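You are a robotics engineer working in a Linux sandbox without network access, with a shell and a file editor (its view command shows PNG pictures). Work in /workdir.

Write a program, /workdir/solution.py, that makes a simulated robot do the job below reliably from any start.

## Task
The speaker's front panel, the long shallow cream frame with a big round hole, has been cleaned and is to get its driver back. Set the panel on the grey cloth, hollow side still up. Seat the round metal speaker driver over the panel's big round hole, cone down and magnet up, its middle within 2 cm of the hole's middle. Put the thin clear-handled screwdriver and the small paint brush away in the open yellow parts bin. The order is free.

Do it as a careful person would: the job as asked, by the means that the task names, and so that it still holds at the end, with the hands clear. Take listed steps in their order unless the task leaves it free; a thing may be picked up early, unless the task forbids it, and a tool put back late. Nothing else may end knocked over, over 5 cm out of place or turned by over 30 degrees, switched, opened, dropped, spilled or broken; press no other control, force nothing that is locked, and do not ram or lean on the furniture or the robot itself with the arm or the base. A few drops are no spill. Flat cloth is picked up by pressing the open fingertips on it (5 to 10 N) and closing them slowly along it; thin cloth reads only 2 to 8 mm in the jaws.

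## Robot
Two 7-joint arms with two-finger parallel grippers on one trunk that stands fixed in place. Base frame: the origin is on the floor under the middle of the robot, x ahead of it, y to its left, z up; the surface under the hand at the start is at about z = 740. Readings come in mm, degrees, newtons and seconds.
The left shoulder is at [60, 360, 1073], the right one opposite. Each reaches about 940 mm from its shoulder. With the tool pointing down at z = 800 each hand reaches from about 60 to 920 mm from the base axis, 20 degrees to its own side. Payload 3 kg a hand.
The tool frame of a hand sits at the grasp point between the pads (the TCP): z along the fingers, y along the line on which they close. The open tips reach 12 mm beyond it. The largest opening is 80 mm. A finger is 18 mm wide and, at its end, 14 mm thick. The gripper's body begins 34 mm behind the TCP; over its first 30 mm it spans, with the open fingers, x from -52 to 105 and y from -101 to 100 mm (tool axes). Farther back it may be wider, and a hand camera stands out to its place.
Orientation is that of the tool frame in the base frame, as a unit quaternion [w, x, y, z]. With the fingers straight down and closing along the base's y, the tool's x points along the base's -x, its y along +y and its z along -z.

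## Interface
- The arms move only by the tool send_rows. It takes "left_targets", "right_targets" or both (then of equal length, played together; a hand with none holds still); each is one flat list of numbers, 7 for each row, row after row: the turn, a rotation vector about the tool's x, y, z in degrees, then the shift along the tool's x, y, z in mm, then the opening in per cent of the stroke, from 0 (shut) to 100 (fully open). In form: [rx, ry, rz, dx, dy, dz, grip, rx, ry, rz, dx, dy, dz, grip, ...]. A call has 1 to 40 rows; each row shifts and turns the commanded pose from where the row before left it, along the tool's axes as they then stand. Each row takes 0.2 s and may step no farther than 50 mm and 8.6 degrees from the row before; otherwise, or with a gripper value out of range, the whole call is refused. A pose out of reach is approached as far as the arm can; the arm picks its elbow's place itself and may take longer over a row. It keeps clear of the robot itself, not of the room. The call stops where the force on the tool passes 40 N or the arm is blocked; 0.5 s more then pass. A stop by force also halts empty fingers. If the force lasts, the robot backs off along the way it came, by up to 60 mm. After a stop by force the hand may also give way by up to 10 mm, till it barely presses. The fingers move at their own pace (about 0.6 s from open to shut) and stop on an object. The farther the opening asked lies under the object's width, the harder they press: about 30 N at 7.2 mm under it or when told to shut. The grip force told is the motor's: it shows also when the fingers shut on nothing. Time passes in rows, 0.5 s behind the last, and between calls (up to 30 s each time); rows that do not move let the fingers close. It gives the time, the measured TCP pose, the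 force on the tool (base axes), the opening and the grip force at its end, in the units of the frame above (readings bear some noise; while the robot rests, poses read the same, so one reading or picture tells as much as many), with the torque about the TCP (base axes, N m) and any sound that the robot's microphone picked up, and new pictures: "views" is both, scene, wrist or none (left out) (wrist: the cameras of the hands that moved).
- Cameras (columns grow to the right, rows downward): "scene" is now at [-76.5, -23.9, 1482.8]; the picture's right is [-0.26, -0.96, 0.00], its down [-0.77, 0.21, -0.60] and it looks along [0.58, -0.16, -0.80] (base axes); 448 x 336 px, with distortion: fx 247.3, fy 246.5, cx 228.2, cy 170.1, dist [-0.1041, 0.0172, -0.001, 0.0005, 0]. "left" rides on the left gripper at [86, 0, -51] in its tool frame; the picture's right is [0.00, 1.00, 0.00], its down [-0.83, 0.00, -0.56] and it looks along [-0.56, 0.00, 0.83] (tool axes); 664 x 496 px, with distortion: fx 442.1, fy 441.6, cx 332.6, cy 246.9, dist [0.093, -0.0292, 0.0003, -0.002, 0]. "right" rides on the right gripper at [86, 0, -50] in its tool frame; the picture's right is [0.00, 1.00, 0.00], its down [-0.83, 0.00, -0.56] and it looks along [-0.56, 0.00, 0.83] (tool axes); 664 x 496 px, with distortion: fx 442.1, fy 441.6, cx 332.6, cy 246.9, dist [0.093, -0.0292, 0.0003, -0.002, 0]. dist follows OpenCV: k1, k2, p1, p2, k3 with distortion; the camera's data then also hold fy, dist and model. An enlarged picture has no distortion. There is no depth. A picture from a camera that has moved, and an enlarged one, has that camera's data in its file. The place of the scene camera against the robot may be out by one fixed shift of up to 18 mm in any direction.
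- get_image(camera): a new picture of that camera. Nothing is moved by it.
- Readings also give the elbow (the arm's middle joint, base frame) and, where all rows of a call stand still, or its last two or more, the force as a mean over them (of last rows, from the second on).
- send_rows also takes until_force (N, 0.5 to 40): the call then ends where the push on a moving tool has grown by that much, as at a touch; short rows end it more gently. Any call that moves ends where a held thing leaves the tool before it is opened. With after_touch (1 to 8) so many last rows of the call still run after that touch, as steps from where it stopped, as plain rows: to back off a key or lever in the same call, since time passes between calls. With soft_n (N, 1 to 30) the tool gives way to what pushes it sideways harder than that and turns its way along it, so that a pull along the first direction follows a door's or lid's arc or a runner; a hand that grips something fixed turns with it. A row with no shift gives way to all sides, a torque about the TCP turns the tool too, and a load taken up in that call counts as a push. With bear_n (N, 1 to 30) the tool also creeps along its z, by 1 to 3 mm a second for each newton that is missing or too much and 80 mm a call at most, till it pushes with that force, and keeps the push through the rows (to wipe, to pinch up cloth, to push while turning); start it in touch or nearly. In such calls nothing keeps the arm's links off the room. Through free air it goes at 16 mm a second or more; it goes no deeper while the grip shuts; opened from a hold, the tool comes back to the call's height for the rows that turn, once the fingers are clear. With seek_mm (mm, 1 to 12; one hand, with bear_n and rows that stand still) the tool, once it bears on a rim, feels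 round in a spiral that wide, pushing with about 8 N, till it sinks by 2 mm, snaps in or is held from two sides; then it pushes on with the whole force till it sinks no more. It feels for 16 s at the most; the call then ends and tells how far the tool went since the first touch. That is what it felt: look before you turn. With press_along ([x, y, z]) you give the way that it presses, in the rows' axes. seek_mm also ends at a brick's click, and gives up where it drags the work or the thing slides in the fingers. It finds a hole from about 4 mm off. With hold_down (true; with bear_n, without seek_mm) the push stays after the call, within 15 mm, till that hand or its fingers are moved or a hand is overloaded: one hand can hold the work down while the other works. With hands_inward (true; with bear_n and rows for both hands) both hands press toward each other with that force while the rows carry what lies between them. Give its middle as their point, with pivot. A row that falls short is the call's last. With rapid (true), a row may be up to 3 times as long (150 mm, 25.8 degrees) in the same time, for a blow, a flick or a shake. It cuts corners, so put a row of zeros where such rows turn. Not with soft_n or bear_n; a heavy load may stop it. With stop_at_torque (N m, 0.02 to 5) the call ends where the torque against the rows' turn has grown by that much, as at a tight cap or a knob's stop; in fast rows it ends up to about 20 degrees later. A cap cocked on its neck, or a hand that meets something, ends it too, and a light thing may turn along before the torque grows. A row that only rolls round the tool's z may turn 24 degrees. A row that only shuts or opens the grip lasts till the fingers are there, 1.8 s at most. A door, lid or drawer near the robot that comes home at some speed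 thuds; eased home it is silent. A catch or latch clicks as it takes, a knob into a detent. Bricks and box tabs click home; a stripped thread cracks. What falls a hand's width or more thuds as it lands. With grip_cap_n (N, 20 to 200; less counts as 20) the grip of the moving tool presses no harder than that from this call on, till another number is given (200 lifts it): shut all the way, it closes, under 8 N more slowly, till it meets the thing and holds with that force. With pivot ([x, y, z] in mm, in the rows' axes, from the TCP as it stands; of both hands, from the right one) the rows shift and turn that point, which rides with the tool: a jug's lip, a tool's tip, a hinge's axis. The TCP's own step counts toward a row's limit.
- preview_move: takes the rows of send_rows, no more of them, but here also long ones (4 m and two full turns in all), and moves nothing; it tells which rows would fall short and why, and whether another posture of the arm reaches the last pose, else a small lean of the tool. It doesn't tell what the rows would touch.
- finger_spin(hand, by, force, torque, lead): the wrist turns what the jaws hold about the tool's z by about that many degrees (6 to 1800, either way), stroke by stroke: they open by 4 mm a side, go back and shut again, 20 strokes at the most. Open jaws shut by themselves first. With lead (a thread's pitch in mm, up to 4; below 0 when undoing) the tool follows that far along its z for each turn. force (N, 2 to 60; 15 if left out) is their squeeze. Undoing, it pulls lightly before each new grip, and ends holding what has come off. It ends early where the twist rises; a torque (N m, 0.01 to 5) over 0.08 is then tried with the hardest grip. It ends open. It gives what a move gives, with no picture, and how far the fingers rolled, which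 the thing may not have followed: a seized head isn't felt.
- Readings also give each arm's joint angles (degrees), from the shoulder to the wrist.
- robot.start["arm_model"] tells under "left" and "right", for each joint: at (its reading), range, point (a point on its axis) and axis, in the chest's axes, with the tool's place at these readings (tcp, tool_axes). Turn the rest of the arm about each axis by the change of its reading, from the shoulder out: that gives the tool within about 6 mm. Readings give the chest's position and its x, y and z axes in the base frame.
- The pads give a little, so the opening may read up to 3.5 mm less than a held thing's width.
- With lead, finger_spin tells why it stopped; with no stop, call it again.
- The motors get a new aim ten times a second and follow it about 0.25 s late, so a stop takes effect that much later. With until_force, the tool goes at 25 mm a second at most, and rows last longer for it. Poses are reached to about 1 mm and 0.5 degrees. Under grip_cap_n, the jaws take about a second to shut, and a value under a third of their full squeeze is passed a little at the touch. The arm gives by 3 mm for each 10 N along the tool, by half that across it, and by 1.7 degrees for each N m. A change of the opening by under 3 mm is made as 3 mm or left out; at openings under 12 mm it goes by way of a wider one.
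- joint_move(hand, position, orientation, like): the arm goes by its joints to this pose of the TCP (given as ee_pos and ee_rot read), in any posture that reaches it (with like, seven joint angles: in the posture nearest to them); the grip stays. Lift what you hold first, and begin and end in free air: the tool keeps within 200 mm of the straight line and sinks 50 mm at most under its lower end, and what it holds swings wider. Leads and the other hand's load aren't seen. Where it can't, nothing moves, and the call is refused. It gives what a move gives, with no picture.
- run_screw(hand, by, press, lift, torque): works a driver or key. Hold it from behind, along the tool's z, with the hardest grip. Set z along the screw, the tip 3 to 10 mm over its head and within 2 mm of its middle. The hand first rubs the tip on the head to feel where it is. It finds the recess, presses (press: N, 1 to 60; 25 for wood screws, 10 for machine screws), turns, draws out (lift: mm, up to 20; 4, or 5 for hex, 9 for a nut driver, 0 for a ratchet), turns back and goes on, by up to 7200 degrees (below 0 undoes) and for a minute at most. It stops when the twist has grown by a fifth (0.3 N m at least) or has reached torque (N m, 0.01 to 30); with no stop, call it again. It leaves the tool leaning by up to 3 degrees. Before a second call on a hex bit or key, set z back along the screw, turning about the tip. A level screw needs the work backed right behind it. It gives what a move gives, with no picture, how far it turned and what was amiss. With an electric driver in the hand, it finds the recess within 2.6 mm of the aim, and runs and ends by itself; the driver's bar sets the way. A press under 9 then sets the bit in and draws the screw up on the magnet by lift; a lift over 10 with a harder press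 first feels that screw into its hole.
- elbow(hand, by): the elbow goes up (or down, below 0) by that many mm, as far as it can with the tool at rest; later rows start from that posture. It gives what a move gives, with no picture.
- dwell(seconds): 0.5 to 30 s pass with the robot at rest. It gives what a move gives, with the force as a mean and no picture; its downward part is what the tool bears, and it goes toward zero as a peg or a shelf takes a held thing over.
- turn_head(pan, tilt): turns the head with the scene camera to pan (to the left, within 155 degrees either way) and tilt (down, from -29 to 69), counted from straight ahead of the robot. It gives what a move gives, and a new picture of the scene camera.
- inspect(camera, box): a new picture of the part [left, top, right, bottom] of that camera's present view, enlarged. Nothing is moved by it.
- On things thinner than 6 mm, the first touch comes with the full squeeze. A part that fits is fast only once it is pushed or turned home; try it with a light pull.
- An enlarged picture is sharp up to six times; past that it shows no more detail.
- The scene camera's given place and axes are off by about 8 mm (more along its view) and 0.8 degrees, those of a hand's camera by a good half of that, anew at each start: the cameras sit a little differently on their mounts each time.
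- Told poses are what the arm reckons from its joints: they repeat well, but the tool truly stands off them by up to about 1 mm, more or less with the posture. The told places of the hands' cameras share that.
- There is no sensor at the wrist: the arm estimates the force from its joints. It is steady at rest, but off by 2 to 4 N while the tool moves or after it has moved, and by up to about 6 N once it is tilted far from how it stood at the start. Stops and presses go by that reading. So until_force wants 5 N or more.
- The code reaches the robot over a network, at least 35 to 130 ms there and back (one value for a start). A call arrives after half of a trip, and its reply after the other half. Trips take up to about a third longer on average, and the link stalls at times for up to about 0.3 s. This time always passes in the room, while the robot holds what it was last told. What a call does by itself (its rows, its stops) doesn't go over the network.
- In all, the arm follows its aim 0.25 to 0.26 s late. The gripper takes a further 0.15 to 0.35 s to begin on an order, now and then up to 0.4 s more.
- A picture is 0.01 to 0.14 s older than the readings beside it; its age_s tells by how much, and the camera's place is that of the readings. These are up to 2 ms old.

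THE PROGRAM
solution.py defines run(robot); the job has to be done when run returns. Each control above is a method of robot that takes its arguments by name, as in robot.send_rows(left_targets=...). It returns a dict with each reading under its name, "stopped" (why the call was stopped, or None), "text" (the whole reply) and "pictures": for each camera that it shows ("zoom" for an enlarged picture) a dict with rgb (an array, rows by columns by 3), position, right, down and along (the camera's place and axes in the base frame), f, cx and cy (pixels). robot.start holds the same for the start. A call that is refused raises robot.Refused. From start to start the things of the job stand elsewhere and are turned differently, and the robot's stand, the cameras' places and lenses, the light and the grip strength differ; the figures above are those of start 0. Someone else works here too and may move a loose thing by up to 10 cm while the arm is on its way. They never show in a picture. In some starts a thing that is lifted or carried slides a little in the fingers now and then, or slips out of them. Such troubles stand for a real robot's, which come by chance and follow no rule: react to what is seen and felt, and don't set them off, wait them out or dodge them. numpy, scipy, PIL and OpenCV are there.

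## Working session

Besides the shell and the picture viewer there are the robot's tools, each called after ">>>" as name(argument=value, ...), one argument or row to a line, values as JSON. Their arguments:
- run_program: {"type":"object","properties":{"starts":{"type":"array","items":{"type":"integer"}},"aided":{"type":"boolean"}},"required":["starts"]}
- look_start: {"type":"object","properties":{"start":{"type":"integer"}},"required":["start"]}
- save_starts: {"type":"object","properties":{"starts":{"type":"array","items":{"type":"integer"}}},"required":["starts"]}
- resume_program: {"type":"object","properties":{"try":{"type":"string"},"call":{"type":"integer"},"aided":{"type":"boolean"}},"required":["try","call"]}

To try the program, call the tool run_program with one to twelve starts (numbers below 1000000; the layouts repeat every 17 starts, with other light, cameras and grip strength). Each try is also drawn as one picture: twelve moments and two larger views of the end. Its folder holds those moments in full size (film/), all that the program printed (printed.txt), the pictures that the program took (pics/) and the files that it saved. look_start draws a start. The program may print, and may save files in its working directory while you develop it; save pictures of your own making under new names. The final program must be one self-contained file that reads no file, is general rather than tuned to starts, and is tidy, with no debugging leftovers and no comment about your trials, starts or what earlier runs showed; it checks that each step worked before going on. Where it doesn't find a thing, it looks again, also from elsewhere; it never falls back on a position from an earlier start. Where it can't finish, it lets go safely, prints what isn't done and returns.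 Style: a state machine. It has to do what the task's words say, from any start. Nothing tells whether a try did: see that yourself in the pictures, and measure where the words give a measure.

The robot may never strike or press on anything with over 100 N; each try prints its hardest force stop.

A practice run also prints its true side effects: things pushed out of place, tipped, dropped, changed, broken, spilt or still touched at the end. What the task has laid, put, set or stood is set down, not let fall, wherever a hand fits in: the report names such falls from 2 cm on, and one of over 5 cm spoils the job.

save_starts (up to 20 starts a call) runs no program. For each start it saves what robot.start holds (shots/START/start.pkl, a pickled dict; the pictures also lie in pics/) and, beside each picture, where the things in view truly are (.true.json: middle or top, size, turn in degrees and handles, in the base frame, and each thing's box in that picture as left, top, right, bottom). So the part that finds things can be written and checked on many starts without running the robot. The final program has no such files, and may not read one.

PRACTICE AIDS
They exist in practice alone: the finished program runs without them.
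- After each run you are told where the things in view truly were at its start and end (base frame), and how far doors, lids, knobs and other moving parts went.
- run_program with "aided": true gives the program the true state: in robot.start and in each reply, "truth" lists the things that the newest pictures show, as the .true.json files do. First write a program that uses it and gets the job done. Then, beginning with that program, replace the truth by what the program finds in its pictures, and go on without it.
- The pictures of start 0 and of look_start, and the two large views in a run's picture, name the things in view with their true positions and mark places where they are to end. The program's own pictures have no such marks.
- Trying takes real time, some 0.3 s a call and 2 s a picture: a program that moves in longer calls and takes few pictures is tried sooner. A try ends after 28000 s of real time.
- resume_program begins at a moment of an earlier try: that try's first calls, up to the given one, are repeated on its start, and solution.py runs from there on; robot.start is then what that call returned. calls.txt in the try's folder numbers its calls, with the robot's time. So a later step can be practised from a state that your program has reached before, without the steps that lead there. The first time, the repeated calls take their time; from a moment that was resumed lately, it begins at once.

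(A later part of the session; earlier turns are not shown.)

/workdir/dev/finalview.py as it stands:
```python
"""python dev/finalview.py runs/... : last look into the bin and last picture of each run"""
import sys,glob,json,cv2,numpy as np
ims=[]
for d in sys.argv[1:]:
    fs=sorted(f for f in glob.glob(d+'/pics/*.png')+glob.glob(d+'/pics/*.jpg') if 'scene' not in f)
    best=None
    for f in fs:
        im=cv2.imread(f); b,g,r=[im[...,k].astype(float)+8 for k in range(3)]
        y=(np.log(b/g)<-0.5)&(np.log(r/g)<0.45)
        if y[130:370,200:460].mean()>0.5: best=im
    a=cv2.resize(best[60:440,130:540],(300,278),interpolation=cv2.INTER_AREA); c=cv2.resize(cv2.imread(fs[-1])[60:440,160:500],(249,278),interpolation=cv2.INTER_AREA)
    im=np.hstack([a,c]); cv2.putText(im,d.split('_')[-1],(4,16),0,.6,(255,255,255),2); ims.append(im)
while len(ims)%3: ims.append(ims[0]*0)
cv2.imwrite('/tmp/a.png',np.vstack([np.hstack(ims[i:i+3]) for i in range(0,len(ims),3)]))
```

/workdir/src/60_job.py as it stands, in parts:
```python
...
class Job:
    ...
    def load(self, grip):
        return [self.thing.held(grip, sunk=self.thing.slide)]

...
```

View /tmp/a.png

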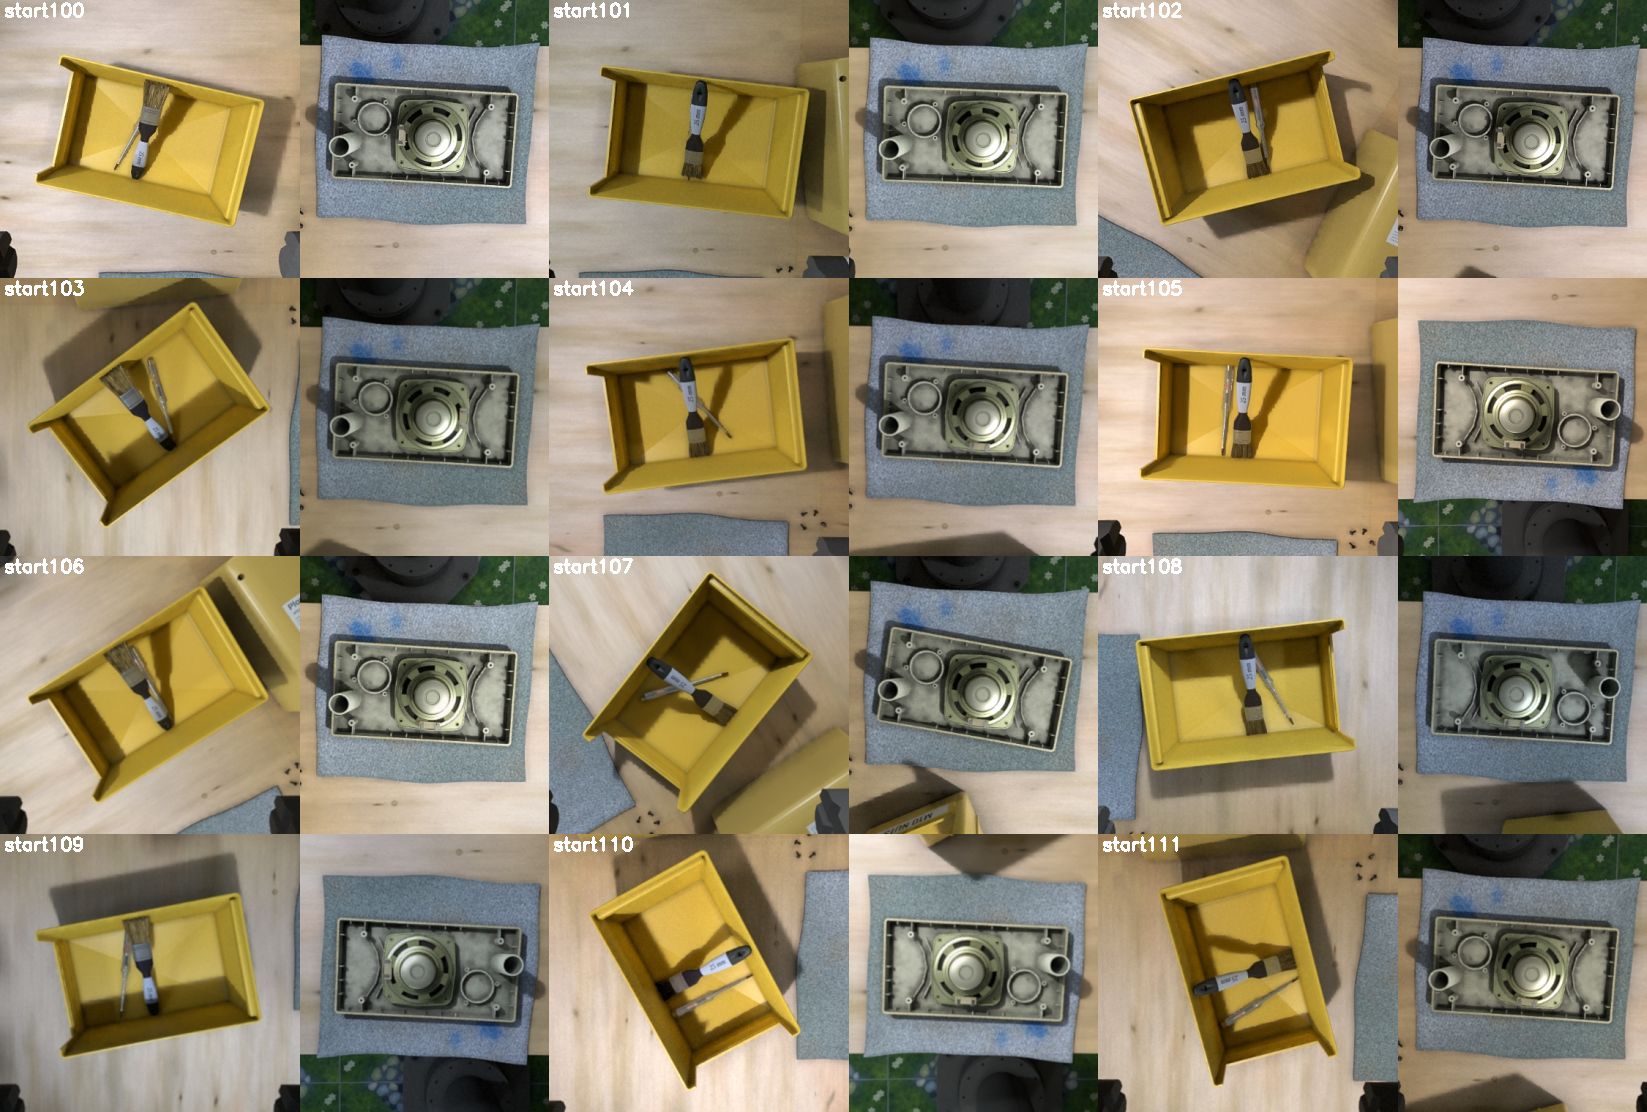

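>>> run_program(
  starts=[112,113,114,115,116,2016,3017,4018],
)

```text
start 112: the program ran to its end; ended at 295 s after 148 calls; force stops 0; side effects: clear tester screwdriver was let fall 2 cm into its place; picture: runs/023_start112/film.png
truly, at the start (base frame, mm): speaker front panel middle [425.0, -390.0, 773.0], turned -90.0 degrees; grey cleaning cloth middle [416.0, 91.0, 742.0], its own corners [[297.0, 238.0, 743.0], [288.0, -42.0, 741.0], [529.0, -53.0, 743.0], [537.0, 227.0, 743.0]], 100% lying open; speaker driver middle [433.0, -249.0, 764.0], turned -138.0 degrees; front panel driver seat top [433.0, -390.0, 752.0], turned -90.0 degrees; clear tester screwdriver middle [442.0, -103.0, 745.0], turned 140.0 degrees; yellow parts bin middle [743.0, 55.0, 802.0], turned -7.0 degrees; small paint brush middle [716.0, 395.0, 745.0], turned 107.0 degrees; yellow charger board middle [580.0, -366.0, 751.0], turned -153.0 degrees; memory stick cap middle [580.0, -276.0, 746.0], turned -41.0 degrees; black memory stick middle [594.0, -260.0, 746.0], turned -41.0 degrees; tan tone board middle [626.0, -345.0, 748.0], turned -137.0 degrees; maroon cover plate middle [635.0, -420.0, 746.0], turned -180.0 degrees; small volume board middle [587.0, -465.0, 748.0], turned -177.0 degrees; brown amplifier board middle [704.0, -363.0, 746.0], turned -122.0 degrees; yellow speaker cabinet middle [744.0, -168.0, 797.0], turned -84.0 degrees; copper wire loop middle [577.0, -507.0, 742.0], turned -90.0 degrees
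truly, at the end (base frame, mm): speaker front panel middle [414.0, 89.0, 777.0], turned -3.0 degrees; grey cleaning cloth middle [416.0, 91.0, 742.0], its own corners [[297.0, 238.0, 743.0], [288.0, -42.0, 741.0], [529.0, -53.0, 743.0], [537.0, 227.0, 743.0]], 100% lying open; speaker driver middle [414.0, 98.0, 781.0], turned 176.0 degrees; front panel driver seat top [414.0, 97.0, 756.0], turned -3.0 degrees; yellow parts bin middle [743.0, 55.0, 802.0], turned -7.0 degrees; small paint brush middle [744.0, 50.0, 798.0], turned -7.0 degrees; tall subwoofer bass knob middle [677.0, 569.0, 945.0], turned to 0.0 degrees (shut 0.0, open 270.0); soldering iron middle [414.0, 578.0, 752.0], turned -120.0 degrees; soldering iron plug middle [547.0, 671.0, 782.0], turned -138.0 degrees; multimeter range dial middle [528.0, 464.0, 771.0], turned to 0.0 degrees (shut 0.0, open 338.0); red test probe middle [364.0, 473.0, 747.0], turned -52.0 degrees; dusty relay board middle [560.0, -581.0, 753.0], turned -30.0 degrees; digital multimeter middle [531.0, 464.0, 754.0], turned -99.0 degrees; soldering iron rest middle [415.0, 765.0, 759.0], turned -90.0 degrees; black power strip middle [572.0, 685.0, 755.0], turned -138.0 degrees; copper wire loop middle [577.0, -507.0, 742.0], turned -90.0 degrees
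truly, parts that move: tall subwoofer bass knob turns from 0 (shut) to 270 (open) degrees: 0 at the start, 0 to 0 on the way, 0 at the end; multimeter range dial turns from 0 (shut) to 338 (open) degrees: 0 at the start, 0 to 0 on the way, 0 at the end
All done.

start 113: the program ran to its end; ended at 255 s after 136 calls; force stops 0; side effects: clear tester screwdriver was let fall 2 cm into its place; picture: runs/023_start113/film.png
truly, at the start (base frame, mm): speaker front panel middle [355.0, -353.0, 773.0], turned -86.0 degrees; grey cleaning cloth middle [366.0, 141.0, 742.0], its own corners [[247.0, 288.0, 743.0], [238.0, 8.0, 741.0], [479.0, -3.0, 743.0], [487.0, 278.0, 743.0]], 100% lying open; speaker driver middle [385.0, -211.0, 764.0], turned -172.0 degrees; front panel driver seat top [363.0, -352.0, 752.0], turned -86.0 degrees; clear tester screwdriver middle [392.0, -53.0, 745.0], turned 140.0 degrees; yellow parts bin middle [641.0, 82.0, 802.0], turned -78.0 degrees; small paint brush middle [723.0, 311.0, 745.0], turned 148.0 degrees; yellow charger board middle [530.0, -315.0, 751.0], turned -153.0 degrees; memory stick cap middle [530.0, -226.0, 746.0], turned -41.0 degrees; tan tone board middle [576.0, -295.0, 748.0], turned -137.0 degrees; black memory stick middle [545.0, -210.0, 746.0], turned -41.0 degrees; maroon cover plate middle [585.0, -370.0, 746.0], turned -180.0 degrees; small volume board middle [537.0, -415.0, 748.0], turned -177.0 degrees; brown amplifier board middle [654.0, -312.0, 746.0], turned -122.0 degrees; yellow speaker cabinet middle [694.0, -118.0, 797.0], turned -84.0 degrees; copper wire loop middle [527.0, -457.0, 742.0], turned -90.0 degrees
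truly, at the end (base frame, mm): speaker front panel middle [367.0, 140.0, 777.0], turned -3.0 degrees; grey cleaning cloth middle [366.0, 141.0, 742.0], its own corners [[247.0, 288.0, 743.0], [238.0, 8.0, 741.0], [479.0, -3.0, 743.0], [487.0, 278.0, 743.0]], 100% lying open; speaker driver middle [368.0, 149.0, 781.0], turned 172.0 degrees; front panel driver seat top [368.0, 148.0, 756.0], turned -3.0 degrees; yellow parts bin middle [642.0, 78.0, 802.0], turned -78.0 degrees; small paint brush middle [635.0, 82.0, 805.0], turned 103.0 degrees; tall subwoofer bass knob middle [627.0, 619.0, 945.0], turned to 0.0 degrees (shut 0.0, open 270.0); multimeter range dial middle [478.0, 514.0, 771.0], turned to 0.0 degrees (shut 0.0, open 338.0); soldering iron plug middle [497.0, 721.0, 782.0], turned -138.0 degrees; soldering iron middle [364.0, 628.0, 752.0], turned -120.0 degrees; digital multimeter middle [480.0, 514.0, 754.0], turned -99.0 degrees; red test probe middle [314.0, 523.0, 747.0], turned -52.0 degrees; dusty relay board middle [510.0, -531.0, 753.0], turned -30.0 degrees; black power strip middle [522.0, 735.0, 755.0], turned -138.0 degrees; clear display window middle [781.0, 716.0, 991.0], turned -50.0 degrees; red test lead middle [305.0, 444.0, 743.0]
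truly, parts that move: tall subwoofer bass knob turns from 0 (shut) to 270 (open) degrees: 0 at the start, 0 to 0 on the way, 0 at the end; multimeter range dial turns from 0 (shut) to 338 (open) degrees: 0 at the start, 0 to 0 on the way, 0 at the end
All done.

start 114: the program ran to its end; ended at 352 s after 178 calls; force stops 0; side effects: none; picture: runs/023_start114/film.png
truly, at the start (base frame, mm): speaker front panel middle [425.0, -340.0, 773.0], turned -90.0 degrees; grey cleaning cloth middle [416.0, 141.0, 742.0], its own corners [[297.0, 288.0, 743.0], [288.0, 8.0, 741.0], [529.0, -3.0, 743.0], [537.0, 278.0, 743.0]], 100% lying open; speaker driver middle [447.0, -209.0, 764.0], turned 10.0 degrees; front panel driver seat top [433.0, -340.0, 752.0], turned -90.0 degrees; clear tester screwdriver middle [442.0, -53.0, 745.0], turned 140.0 degrees; yellow parts bin middle [621.0, 173.0, 802.0], turned -179.0 degrees; small paint brush middle [722.0, 409.0, 745.0], turned -69.0 degrees; yellow charger board middle [580.0, -315.0, 751.0], turned -153.0 degrees; memory stick cap middle [580.0, -226.0, 746.0], turned -41.0 degrees; tan tone board middle [626.0, -295.0, 748.0], turned -137.0 degrees; maroon cover plate middle [635.0, -370.0, 746.0], turned -180.0 degrees; black memory stick middle [595.0, -210.0, 746.0], turned -41.0 degrees; small volume board middle [587.0, -415.0, 748.0], turned -177.0 degrees; copper wire loop middle [577.0, -457.0, 742.0], turned -90.0 degrees; brown amplifier board middle [704.0, -312.0, 746.0], turned -122.0 degrees; yellow speaker cabinet middle [744.0, -118.0, 797.0], turned -84.0 degrees
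truly, at the end (base frame, mm): speaker front panel middle [416.0, 141.0, 777.0], turned 176.0 degrees; grey cleaning cloth middle [416.0, 141.0, 742.0], its own corners [[297.0, 288.0, 743.0], [288.0, 8.0, 741.0], [529.0, -3.0, 743.0], [537.0, 278.0, 743.0]], 100% lying open; speaker driver middle [416.0, 133.0, 781.0], turned 87.0 degrees; front panel driver seat top [416.0, 133.0, 756.0], turned 176.0 degrees; clear tester screwdriver middle [621.0, 194.0, 749.0], turned 89.0 degrees; yellow parts bin middle [621.0, 173.0, 802.0], turned -178.0 degrees; small paint brush middle [618.0, 177.0, 804.0], turned -179.0 degrees; tall subwoofer bass knob middle [677.0, 619.0, 945.0], turned to 0.0 degrees (shut 0.0, open 270.0); soldering iron middle [414.0, 628.0, 752.0], turned -120.0 degrees; multimeter range dial middle [528.0, 514.0, 771.0], turned to 0.0 degrees (shut 0.0, open 338.0); red test probe middle [364.0, 523.0, 747.0], turned -52.0 degrees; soldering iron plug middle [547.0, 721.0, 782.0], turned -138.0 degrees; digital multimeter middle [530.0, 514.0, 754.0], turned -99.0 degrees; red test lead middle [355.0, 444.0, 743.0]; dusty relay board middle [560.0, -531.0, 753.0], turned -30.0 degrees; black test lead middle [360.0, 418.0, 742.0]
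truly, parts that move: tall subwoofer bass knob turns from 0 (shut) to 270 (open) degrees: 0 at the start, 0 to 0 on the way, 0 at the end; multimeter range dial turns from 0 (shut) to 338 (open) degrees: 0 at the start, 0 to 0 on the way, 0 at the end
Lift, brush: it has slid in the fingers
Lift, brush: it has slipped out of the fingers
Carry, driver: it has slipped out of the fingers
All done.

start 115: the program ran to its end; ended at 424 s after 209 calls; force stops 0; side effects: none; picture: runs/023_start115/film.png
truly, at the start (base frame, mm): speaker front panel middle [425.0, -440.0, 773.0], turned -90.0 degrees; grey cleaning cloth middle [416.0, 41.0, 742.0], its own corners [[297.0, 188.0, 743.0], [288.0, -92.0, 741.0], [529.0, -103.0, 743.0], [537.0, 178.0, 743.0]], 100% lying open; speaker driver middle [415.0, -314.0, 764.0], turned -174.0 degrees; front panel driver seat top [433.0, -440.0, 752.0], turned -90.0 degrees; clear tester screwdriver middle [442.0, -153.0, 745.0], turned 140.0 degrees; yellow parts bin middle [748.0, 121.0, 802.0], turned -106.0 degrees; small paint brush middle [690.0, 327.0, 745.0], turned 74.0 degrees; memory stick cap middle [580.0, -326.0, 746.0], turned -41.0 degrees; black memory stick middle [595.0, -310.0, 746.0], turned -41.0 degrees; yellow charger board middle [580.0, -415.0, 751.0], turned -153.0 degrees
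truly, at the end (base frame, mm): speaker front panel middle [416.0, 40.0, 777.0], turned -3.0 degrees; grey cleaning cloth middle [416.0, 40.0, 742.0], its own corners [[296.0, 187.0, 743.0], [288.0, -93.0, 741.0], [529.0, -103.0, 743.0], [536.0, 178.0, 743.0]], 100% lying open; speaker driver middle [416.0, 49.0, 781.0], turned -93.0 degrees; front panel driver seat top [416.0, 48.0, 756.0], turned -3.0 degrees; clear tester screwdriver middle [719.0, 137.0, 749.0], turned -43.0 degrees; yellow parts bin middle [749.0, 123.0, 802.0], turned -107.0 degrees; small paint brush middle [745.0, 123.0, 807.0], turned -107.0 degrees; tall subwoofer bass knob middle [677.0, 519.0, 945.0], turned to 0.0 degrees (shut 0.0, open 270.0); soldering iron plug middle [547.0, 621.0, 782.0], turned -138.0 degrees; soldering iron middle [414.0, 528.0, 752.0], turned -120.0 degrees; soldering iron rest middle [415.0, 715.0, 759.0], turned -90.0 degrees; black power strip middle [572.0, 635.0, 755.0], turned -138.0 degrees; dusty relay board middle [560.0, -631.0, 753.0], turned -30.0 degrees; multimeter range dial middle [528.0, 414.0, 771.0], turned to 0.0 degrees (shut 0.0, open 338.0); red test probe middle [364.0, 423.0, 747.0], turned -52.0 degrees; brass wool tip cleaner middle [425.0, 805.0, 753.0], turned -90.0 degrees
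truly, parts that move: tall subwoofer bass knob turns from 0 (shut) to 270 (open) degrees: 0 at the start, 0 to 0 on the way, 0 at the end; multimeter range dial turns from 0 (shut) to 338 (open) degrees: 0 at the start, 0 to 0 on the way, 0 at the end
Lift, brush: it has slid in the fingers
Lift, brush: it has slid in the fingers
All done.

start 116: the program ran to its end; ended at 305 s after 146 calls; force stops 0; side effects: none; picture: runs/023_start116/film.png
truly, at the start (base frame, mm): speaker front panel middle [475.0, -390.0, 773.0], turned -90.0 degrees; grey cleaning cloth middle [466.0, 91.0, 742.0], its own corners [[347.0, 238.0, 743.0], [338.0, -42.0, 741.0], [579.0, -53.0, 743.0], [587.0, 228.0, 743.0]], 100% lying open; speaker driver middle [480.0, -251.0, 764.0], turned 100.0 degrees; front panel driver seat top [483.0, -390.0, 752.0], turned -90.0 degrees; clear tester screwdriver middle [492.0, -103.0, 745.0], turned 140.0 degrees; yellow parts bin middle [785.0, 80.0, 802.0], turned -179.0 degrees; small paint brush middle [770.0, 347.0, 745.0], turned -83.0 degrees; yellow charger board middle [630.0, -365.0, 751.0], turned -153.0 degrees; memory stick cap middle [630.0, -276.0, 746.0], turned -41.0 degrees; black memory stick middle [645.0, -260.0, 746.0], turned -41.0 degrees; tan tone board middle [676.0, -345.0, 748.0], turned -137.0 degrees; maroon cover plate middle [685.0, -420.0, 746.0], turned -180.0 degrees; small volume board middle [637.0, -465.0, 748.0], turned -177.0 degrees; yellow speaker cabinet middle [794.0, -168.0, 797.0], turned -84.0 degrees; driver screw middle [574.0, -108.0, 742.0], turned 103.0 degrees; copper wire loop middle [627.0, -507.0, 742.0], turned -90.0 degrees
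truly, at the end (base frame, mm): speaker front panel middle [467.0, 91.0, 777.0], turned -3.0 degrees; grey cleaning cloth middle [466.0, 91.0, 742.0], its own corners [[347.0, 238.0, 743.0], [338.0, -42.0, 741.0], [579.0, -53.0, 743.0], [587.0, 228.0, 743.0]], 100% lying open; speaker driver middle [467.0, 99.0, 781.0], turned 86.0 degrees; front panel driver seat top [467.0, 99.0, 756.0], turned -3.0 degrees; clear tester screwdriver middle [786.0, 106.0, 749.0], turned 81.0 degrees; yellow parts bin middle [785.0, 80.0, 802.0], turned -179.0 degrees; small paint brush middle [786.0, 85.0, 796.0], turned -179.0 degrees; tall subwoofer bass knob middle [727.0, 569.0, 945.0], turned to 0.0 degrees (shut 0.0, open 270.0); soldering iron middle [464.0, 578.0, 752.0], turned -120.0 degrees; red test probe middle [414.0, 473.0, 747.0], turned -52.0 degrees; soldering iron plug middle [597.0, 671.0, 782.0], turned -138.0 degrees; multimeter range dial middle [578.0, 464.0, 771.0], turned to 0.0 degrees (shut 0.0, open 338.0); soldering iron rest middle [465.0, 765.0, 759.0], turned -90.0 degrees; red test lead middle [405.0, 394.0, 743.0]; dusty relay board middle [610.0, -581.0, 753.0], turned -30.0 degrees; digital multimeter middle [580.0, 464.0, 754.0], turned -99.0 degrees
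truly, parts that move: tall subwoofer bass knob turns from 0 (shut) to 270 (open) degrees: 0 at the start, 0 to 0 on the way, 0 at the end; multimeter range dial turns from 0 (shut) to 338 (open) degrees: 0 at the start, 0 to 0 on the way, 0 at the end
All done.

start 2016: the program ran to its end; ended at 354 s after 178 calls; force stops 0; side effects: none; picture: runs/023_start2016/film.png
truly, at the start (base frame, mm): speaker front panel middle [425.0, -390.0, 773.0], turned -90.0 degrees; grey cleaning cloth middle [416.0, 91.0, 742.0], its own corners [[297.0, 238.0, 743.0], [288.0, -42.0, 741.0], [529.0, -53.0, 743.0], [537.0, 227.0, 743.0]], 100% lying open; speaker driver middle [433.0, -249.0, 764.0], turned -138.0 degrees; front panel driver seat top [433.0, -390.0, 752.0], turned -90.0 degrees; clear tester screwdriver middle [442.0, -103.0, 745.0], turned 140.0 degrees; yellow parts bin middle [743.0, 55.0, 802.0], turned -7.0 degrees; small paint brush middle [716.0, 395.0, 745.0], turned 107.0 degrees; memory stick cap middle [580.0, -276.0, 746.0], turned -41.0 degrees; yellow charger board middle [580.0, -366.0, 751.0], turned -153.0 degrees; black memory stick middle [594.0, -260.0, 746.0], turned -41.0 degrees; tan tone board middle [626.0, -345.0, 748.0], turned -137.0 degrees; driver screw middle [521.0, -76.0, 742.0], turned -77.0 degrees; driver screw middle [541.0, -79.0, 742.0], turned 173.0 degrees; small volume board middle [587.0, -465.0, 748.0], turned -177.0 degrees; maroon cover plate middle [635.0, -420.0, 746.0], turned -180.0 degrees; driver screw middle [541.0, -94.0, 742.0], turned 48.0 degrees
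truly, at the end (base frame, mm): speaker front panel middle [417.0, 90.0, 777.0], turned -3.0 degrees; grey cleaning cloth middle [416.0, 91.0, 742.0], its own corners [[297.0, 238.0, 743.0], [288.0, -42.0, 741.0], [529.0, -53.0, 743.0], [537.0, 227.0, 743.0]], 100% lying open; speaker driver middle [416.0, 97.0, 781.0], turned 172.0 degrees; front panel driver seat top [417.0, 98.0, 756.0], turned -3.0 degrees; yellow parts bin middle [743.0, 55.0, 802.0], turned -7.0 degrees; small paint brush middle [745.0, 50.0, 798.0], turned -8.0 degrees; tall subwoofer bass knob middle [677.0, 569.0, 945.0], turned to 0.0 degrees (shut 0.0, open 270.0); soldering iron middle [414.0, 578.0, 752.0], turned -120.0 degrees; soldering iron plug middle [547.0, 671.0, 782.0], turned -138.0 degrees; multimeter range dial middle [528.0, 464.0, 771.0], turned to 0.0 degrees (shut 0.0, open 338.0); red test probe middle [364.0, 473.0, 747.0], turned -52.0 degrees; dusty relay board middle [560.0, -581.0, 753.0], turned -30.0 degrees; digital multimeter middle [531.0, 464.0, 754.0], turned -99.0 degrees; soldering iron rest middle [415.0, 765.0, 759.0], turned -90.0 degrees; black power strip middle [572.0, 685.0, 755.0], turned -138.0 degrees; copper wire loop middle [577.0, -507.0, 742.0], turned -90.0 degrees
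truly, parts that move: tall subwoofer bass knob turns from 0 (shut) to 270 (open) degrees: 0 at the start, 0 to 0 on the way, 0 at the end; multimeter range dial turns from 0 (shut) to 338 (open) degrees: 0 at the start, 0 to 0 on the way, 0 at the end
Carry, screwdriver: it has slipped out of the fingers
Carry, brush: it has slipped out of the fingers
Lift, driver: it has slipped out of the fingers
All done.

start 3017: the program ran to its end; ended at 282 s after 141 calls; force stops 0; side effects: none; picture: runs/023_start3017/film.png
truly, at the start (base frame, mm): speaker front panel middle [475.0, -390.0, 773.0], turned -90.0 degrees; grey cleaning cloth middle [466.0, 91.0, 742.0], its own corners [[347.0, 238.0, 743.0], [338.0, -42.0, 741.0], [579.0, -53.0, 743.0], [587.0, 228.0, 743.0]], 100% lying open; speaker driver middle [490.0, -239.0, 764.0], turned 178.0 degrees; front panel driver seat top [483.0, -390.0, 752.0], turned -90.0 degrees; clear tester screwdriver middle [492.0, -103.0, 745.0], turned 140.0 degrees; yellow parts bin middle [739.0, 85.0, 802.0], turned -152.0 degrees; small paint brush middle [780.0, 434.0, 745.0], turned -168.0 degrees; memory stick cap middle [630.0, -276.0, 746.0], turned -41.0 degrees; black memory stick middle [645.0, -260.0, 746.0], turned -41.0 degrees; yellow charger board middle [630.0, -365.0, 751.0], turned -153.0 degrees; driver screw middle [574.0, -108.0, 742.0], turned 103.0 degrees; tan tone board middle [676.0, -345.0, 748.0], turned -137.0 degrees; driver screw middle [591.0, -94.0, 742.0], turned 48.0 degrees; driver screw middle [571.0, -76.0, 742.0], turned -77.0 degrees; black test probe middle [439.0, 330.0, 747.0], turned -83.0 degrees; driver screw middle [591.0, -79.0, 742.0], turned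 173.0 degrees
truly, at the end (base frame, mm): speaker front panel middle [466.0, 91.0, 777.0], turned -3.0 degrees; grey cleaning cloth middle [466.0, 91.0, 742.0], its own corners [[347.0, 238.0, 743.0], [338.0, -42.0, 741.0], [579.0, -53.0, 743.0], [587.0, 228.0, 743.0]], 100% lying open; speaker driver middle [467.0, 99.0, 781.0], turned 176.0 degrees; front panel driver seat top [467.0, 99.0, 756.0], turned -3.0 degrees; clear tester screwdriver middle [728.0, 103.0, 749.0], turned 122.0 degrees; yellow parts bin middle [739.0, 85.0, 802.0], turned -152.0 degrees; small paint brush middle [735.0, 88.0, 798.0], turned -152.0 degrees; tall subwoofer bass knob middle [727.0, 569.0, 945.0], turned to 0.0 degrees (shut 0.0, open 270.0); soldering iron middle [464.0, 578.0, 752.0], turned -120.0 degrees; red test probe middle [414.0, 473.0, 747.0], turned -52.0 degrees; soldering iron plug middle [597.0, 671.0, 782.0], turned -138.0 degrees; multimeter range dial middle [578.0, 464.0, 771.0], turned to 0.0 degrees (shut 0.0, open 338.0); soldering iron rest middle [465.0, 765.0, 759.0], turned -90.0 degrees; dusty relay board middle [610.0, -581.0, 753.0], turned -30.0 degrees; red test lead middle [405.0, 394.0, 743.0]; digital multimeter middle [580.0, 464.0, 754.0], turned -99.0 degrees
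truly, parts that move: tall subwoofer bass knob turns from 0 (shut) to 270 (open) degrees: 0 at the start, 0 to 0 on the way, 0 at the end; multimeter range dial turns from 0 (shut) to 338 (open) degrees: 0 at the start, 0 to 0 on the way, 0 at the end
All done.

start 4018: the program ran to its end; ended at 293 s after 145 calls; force stops 0; side effects: none; picture: runs/023_start4018/film.png
truly, at the start (base frame, mm): speaker front panel middle [337.0, -409.0, 773.0], turned 84.0 degrees; grey cleaning cloth middle [366.0, 91.0, 742.0], its own corners [[247.0, 238.0, 743.0], [238.0, -42.0, 741.0], [479.0, -53.0, 743.0], [487.0, 228.0, 743.0]], 100% lying open; speaker driver middle [359.0, -239.0, 764.0], turned 7.0 degrees; front panel driver seat top [329.0, -408.0, 752.0], turned 84.0 degrees; clear tester screwdriver middle [392.0, -103.0, 745.0], turned 140.0 degrees; yellow parts bin middle [648.0, 146.0, 802.0], turned 97.0 degrees; small paint brush middle [715.0, 357.0, 745.0], turned 114.0 degrees; yellow charger board middle [530.0, -365.0, 751.0], turned -153.0 degrees; memory stick cap middle [530.0, -276.0, 746.0], turned -41.0 degrees; tan tone board middle [576.0, -345.0, 748.0], turned -137.0 degrees; black memory stick middle [545.0, -260.0, 746.0], turned -41.0 degrees; maroon cover plate middle [585.0, -420.0, 746.0], turned -180.0 degrees; small volume board middle [537.0, -465.0, 748.0], turned -177.0 degrees; brown amplifier board middle [654.0, -362.0, 746.0], turned -122.0 degrees; yellow speaker cabinet middle [694.0, -168.0, 797.0], turned -84.0 degrees; copper wire loop middle [527.0, -507.0, 742.0], turned -90.0 degrees
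truly, at the end (base frame, mm): speaker front panel middle [366.0, 90.0, 777.0], turned -3.0 degrees; grey cleaning cloth middle [366.0, 91.0, 742.0], its own corners [[247.0, 238.0, 743.0], [238.0, -42.0, 741.0], [479.0, -53.0, 743.0], [487.0, 228.0, 743.0]], 100% lying open; speaker driver middle [368.0, 99.0, 781.0], turned -2.0 degrees; front panel driver seat top [367.0, 98.0, 756.0], turned -3.0 degrees; clear tester screwdriver middle [662.0, 149.0, 749.0], turned -166.0 degrees; yellow parts bin middle [648.0, 146.0, 802.0], turned 97.0 degrees; small paint brush middle [652.0, 148.0, 798.0], turned 98.0 degrees; tall subwoofer bass knob middle [627.0, 569.0, 945.0], turned to 0.0 degrees (shut 0.0, open 270.0); soldering iron plug middle [497.0, 671.0, 782.0], turned -138.0 degrees; soldering iron middle [364.0, 578.0, 752.0], turned -120.0 degrees; multimeter range dial middle [478.0, 464.0, 771.0], turned to 0.0 degrees (shut 0.0, open 338.0); dusty relay board middle [510.0, -581.0, 753.0], turned -30.0 degrees; black power strip middle [522.0, 685.0, 755.0], turned -138.0 degrees; digital multimeter middle [480.0, 464.0, 754.0], turned -99.0 degrees; clear display window middle [781.0, 666.0, 991.0], turned -50.0 degrees; red test probe middle [314.0, 473.0, 747.0], turned -52.0 degrees
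truly, parts that move: tall subwoofer bass knob turns from 0 (shut) to 270 (open) degrees: 0 at the start, 0 to 0 on the way, 0 at the end; multimeter range dial turns from 0 (shut) to 338 (open) degrees: 0 at the start, 0 to 0 on the way, 0 at the end
All done.
```

```bash
cd /workdir && python dev/finalview.py runs/023_*; cmp solution.py runs/023_start112/solution.py && cmp solution.py runs/022_start100/solution.py && echo same; grep -c "slipped" runs/02[23]_*/printed.txt | grep -v ":0"; grep -c "slid in" runs/02[23]_*/printed.txt | grep -v ":0"
```

```text
same
runs/022_start100/printed.txt:1
runs/022_start103/printed.txt:1
runs/022_start107/printed.txt:1
runs/022_start110/printed.txt:2
runs/023_start114/printed.txt:2
runs/023_start2016/printed.txt:3
runs/022_start100/printed.txt:1
runs/022_start103/printed.txt:1
runs/023_start114/printed.txt:1
runs/023_start115/printed.txt:2
```

View /tmp/a.png

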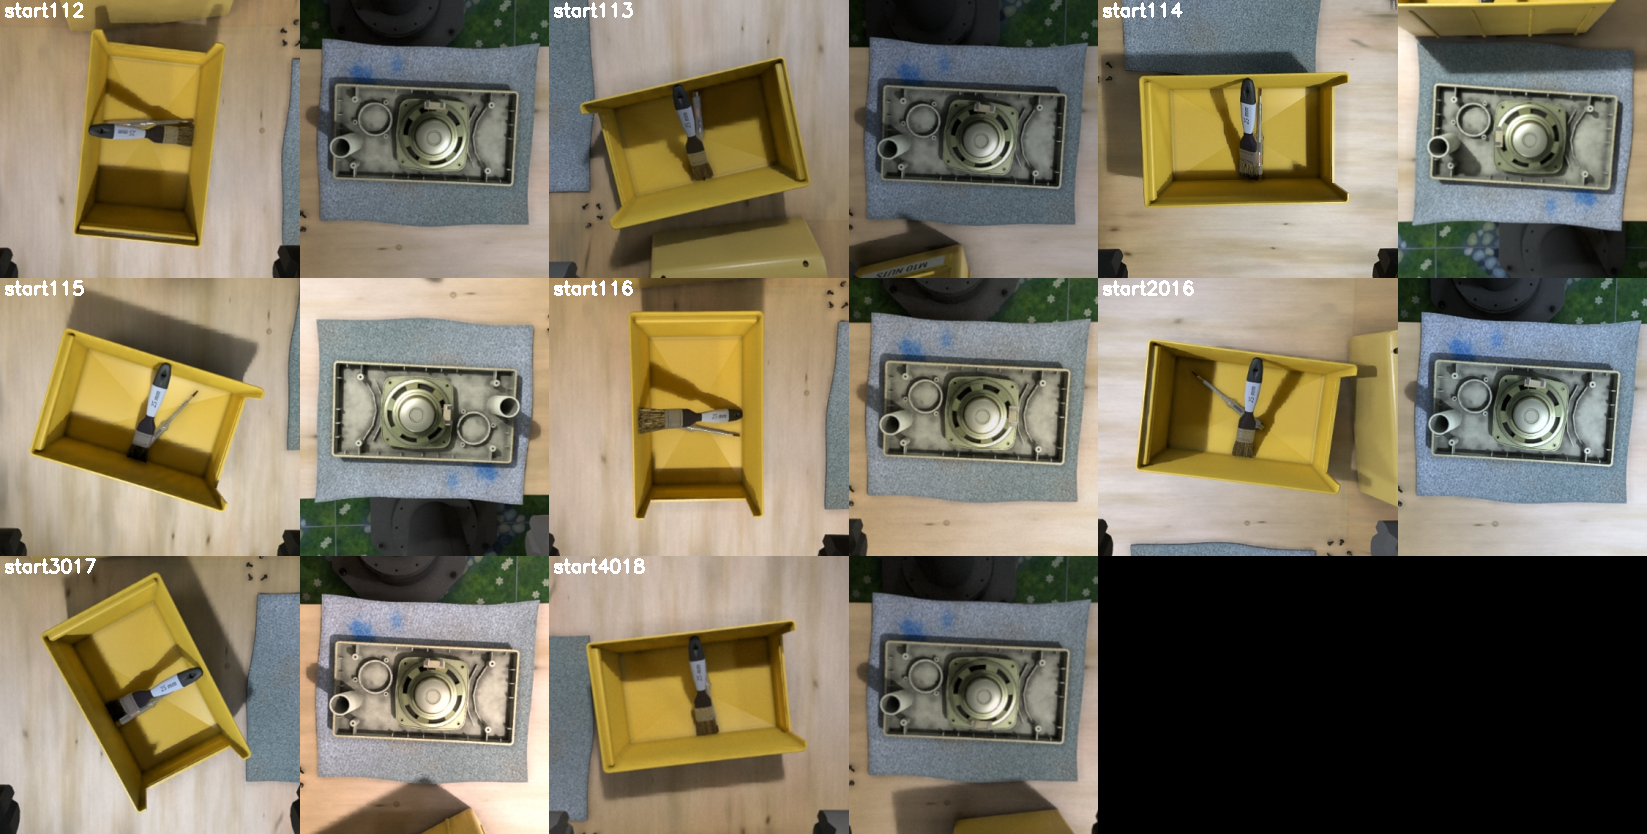

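```bash
cd /workdir && python - <<'E'
import glob,json,cv2,numpy as np
rows=[]
for d in ('runs/022_start107','runs/023_start2016'):
    fs=[f for f in sorted(glob.glob(d+'/pics/*.png')) if 'scene' not in f and not f.split('/')[-1].startswith('000')][13:21]
    ims=[]
    for f in fs:
        im=cv2.resize(cv2.imread(f),(332,248),interpolation=cv2.INTER_AREA); j=json.load(open(f[:-4]+'.json'))
        cv2.putText(im,d.split('start')[-1]+' '+f.split('/')[-1][:3]+' z%d'%j['position'][2],(4,16),0,.55,(255,255,255),2); ims.append(im)
    rows+= [np.hstack(ims[:4]),np.hstack(ims[4:])]
cv2.imwrite('/tmp/a.png',np.vstack(rows))
E
```

```text
(no output)
```

View /tmp/a.png

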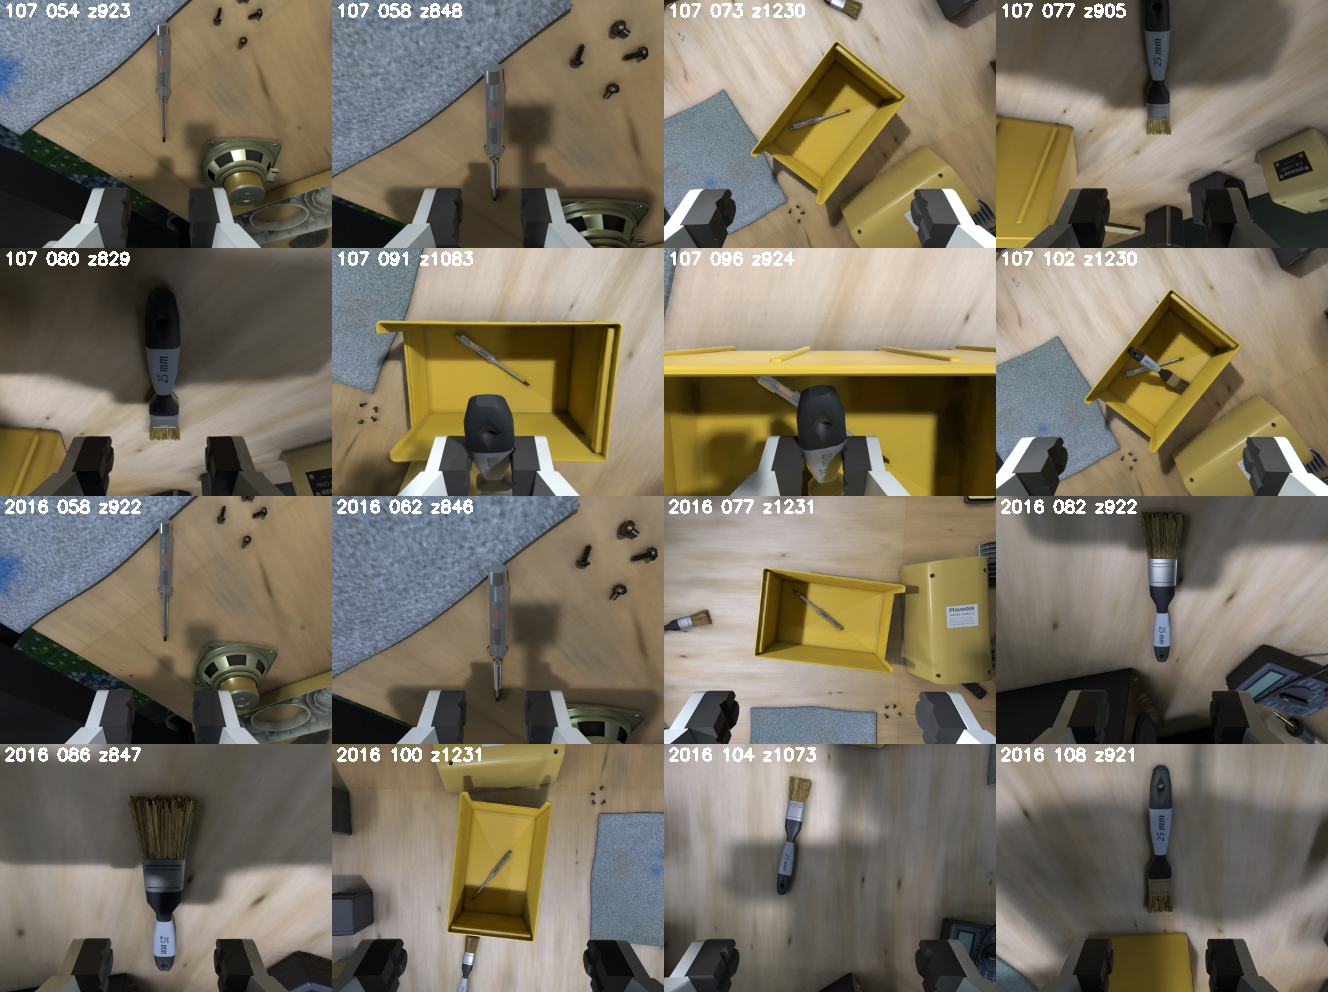

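```bash
cd /workdir && sed -n 46,60p runs/022_start107/calls.txt | tr '\n' ';'; echo; sed -n 50,64p runs/023_start2016/calls.txt | tr '\n' ';'; echo; sed -n 46,62p runs/020_start39/calls.txt | tr '\n' ';'; echo; for f in runs/01[2-9]*/log.txt runs/020*/log.txt; do awk -v f=$f '/^== /{st=$2" "$3} /left the tool/ && st ~ /screwdriver/ {print f, st, substr($0,7,70)}' $f; done; awk '/== LIFT screwdriver/{f=1} f' runs/020_start39/log.txt | head -9 | cut -c1-110
```

```text
46 95.0 s send_rows;47 95.1 s get_image;48 98.3 s send_rows;49 100.1 s send_rows;50 101.2 s send_rows;51 103.2 s send_rows;52 106.3 s send_rows;53 109.7 s send_rows;54 110.5 s send_rows;55 111.7 s send_rows;56 116.1 s send_rows;57 118.2 s send_rows;58 119.0 s send_rows;59 119.1 s get_image;60 123.5 s send_rows;
50 98.5 s get_image;51 101.7 s send_rows;52 103.3 s send_rows;53 104.6 s send_rows;54 106.6 s send_rows;55 109.7 s send_rows;56 114.0 s send_rows;57 114.9 s send_rows;58 116.1 s send_rows;59 120.5 s send_rows;60 122.3 s send_rows;61 123.1 s send_rows;62 123.3 s get_image;63 132.5 s send_rows;64 133.9 s send_rows;
46 96.1 s get_image;47 99.2 s send_rows;48 100.8 s send_rows;49 102.0 s send_rows;50 103.9 s send_rows;51 106.9 s send_rows;52 111.2 s send_rows;53 112.0 s send_rows;54 112.0 s get_image;55 113.3 s send_rows;56 114.0 s send_rows;57 115.4 s send_rows;58 121.3 s send_rows;59 122.9 s send_rows;60 122.9 s get_image;61 124.1 s send_rows;62 128.2 s send_rows;
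runs/019_start26/log.txt PUT screwdriver l feel (764 82 948 -164 24 0) e=(0.1 -0.0 -0.5) w=0.0 F=(1 1 0) q=(14 
== LIFT screwdriver t=102
      l move (463 -128 830 -130 -6 -0) e=(0.2 0.5 0.2) w=10.2 F=(1 1 0) q=(54 34 -5 109 14 37 -91) dq=1 
== CARRY screwdriver t=104
      l move (463 -128 965 -130 -6 -0) e=(-0.6 0.3 -0.0) w=10.2 F=(1 1 -1) q=(55 20 -7 108 11 52 -88) dq=0 
      l move (673 14 965 -67 22 0) e=(-0.4 -0.1 -0.1) w=10.2 F=(-1 2 0) q=(46 51 -24 59 5 90 -40) dq=0 
      l feel (673 14 962 -67 22 0) e=(0.7 -0.3 1.1) w=10.2 F=(-1 2 -0) q=(46 51 -24 59 5 90 -40) dq=0 
   v16 see bin True 1.49 (697.5 7.5 202.6) / 1.33 (720.5 15.0 22.1)
      l move (674 13 965 -67 22 0) e=(-0.2 -0.1 -0.3) w=10.2 F=(-1 2 -1) q=(46 51 -24 58 5 90 -40) dq=0 
      l feel (673 14 962 -67 22 0) e=(-0.3 0.1 -0.2) w=10.2 F=(-0 2 1) q=(47 51 -24 59 5 90 -40) dq=0 
```

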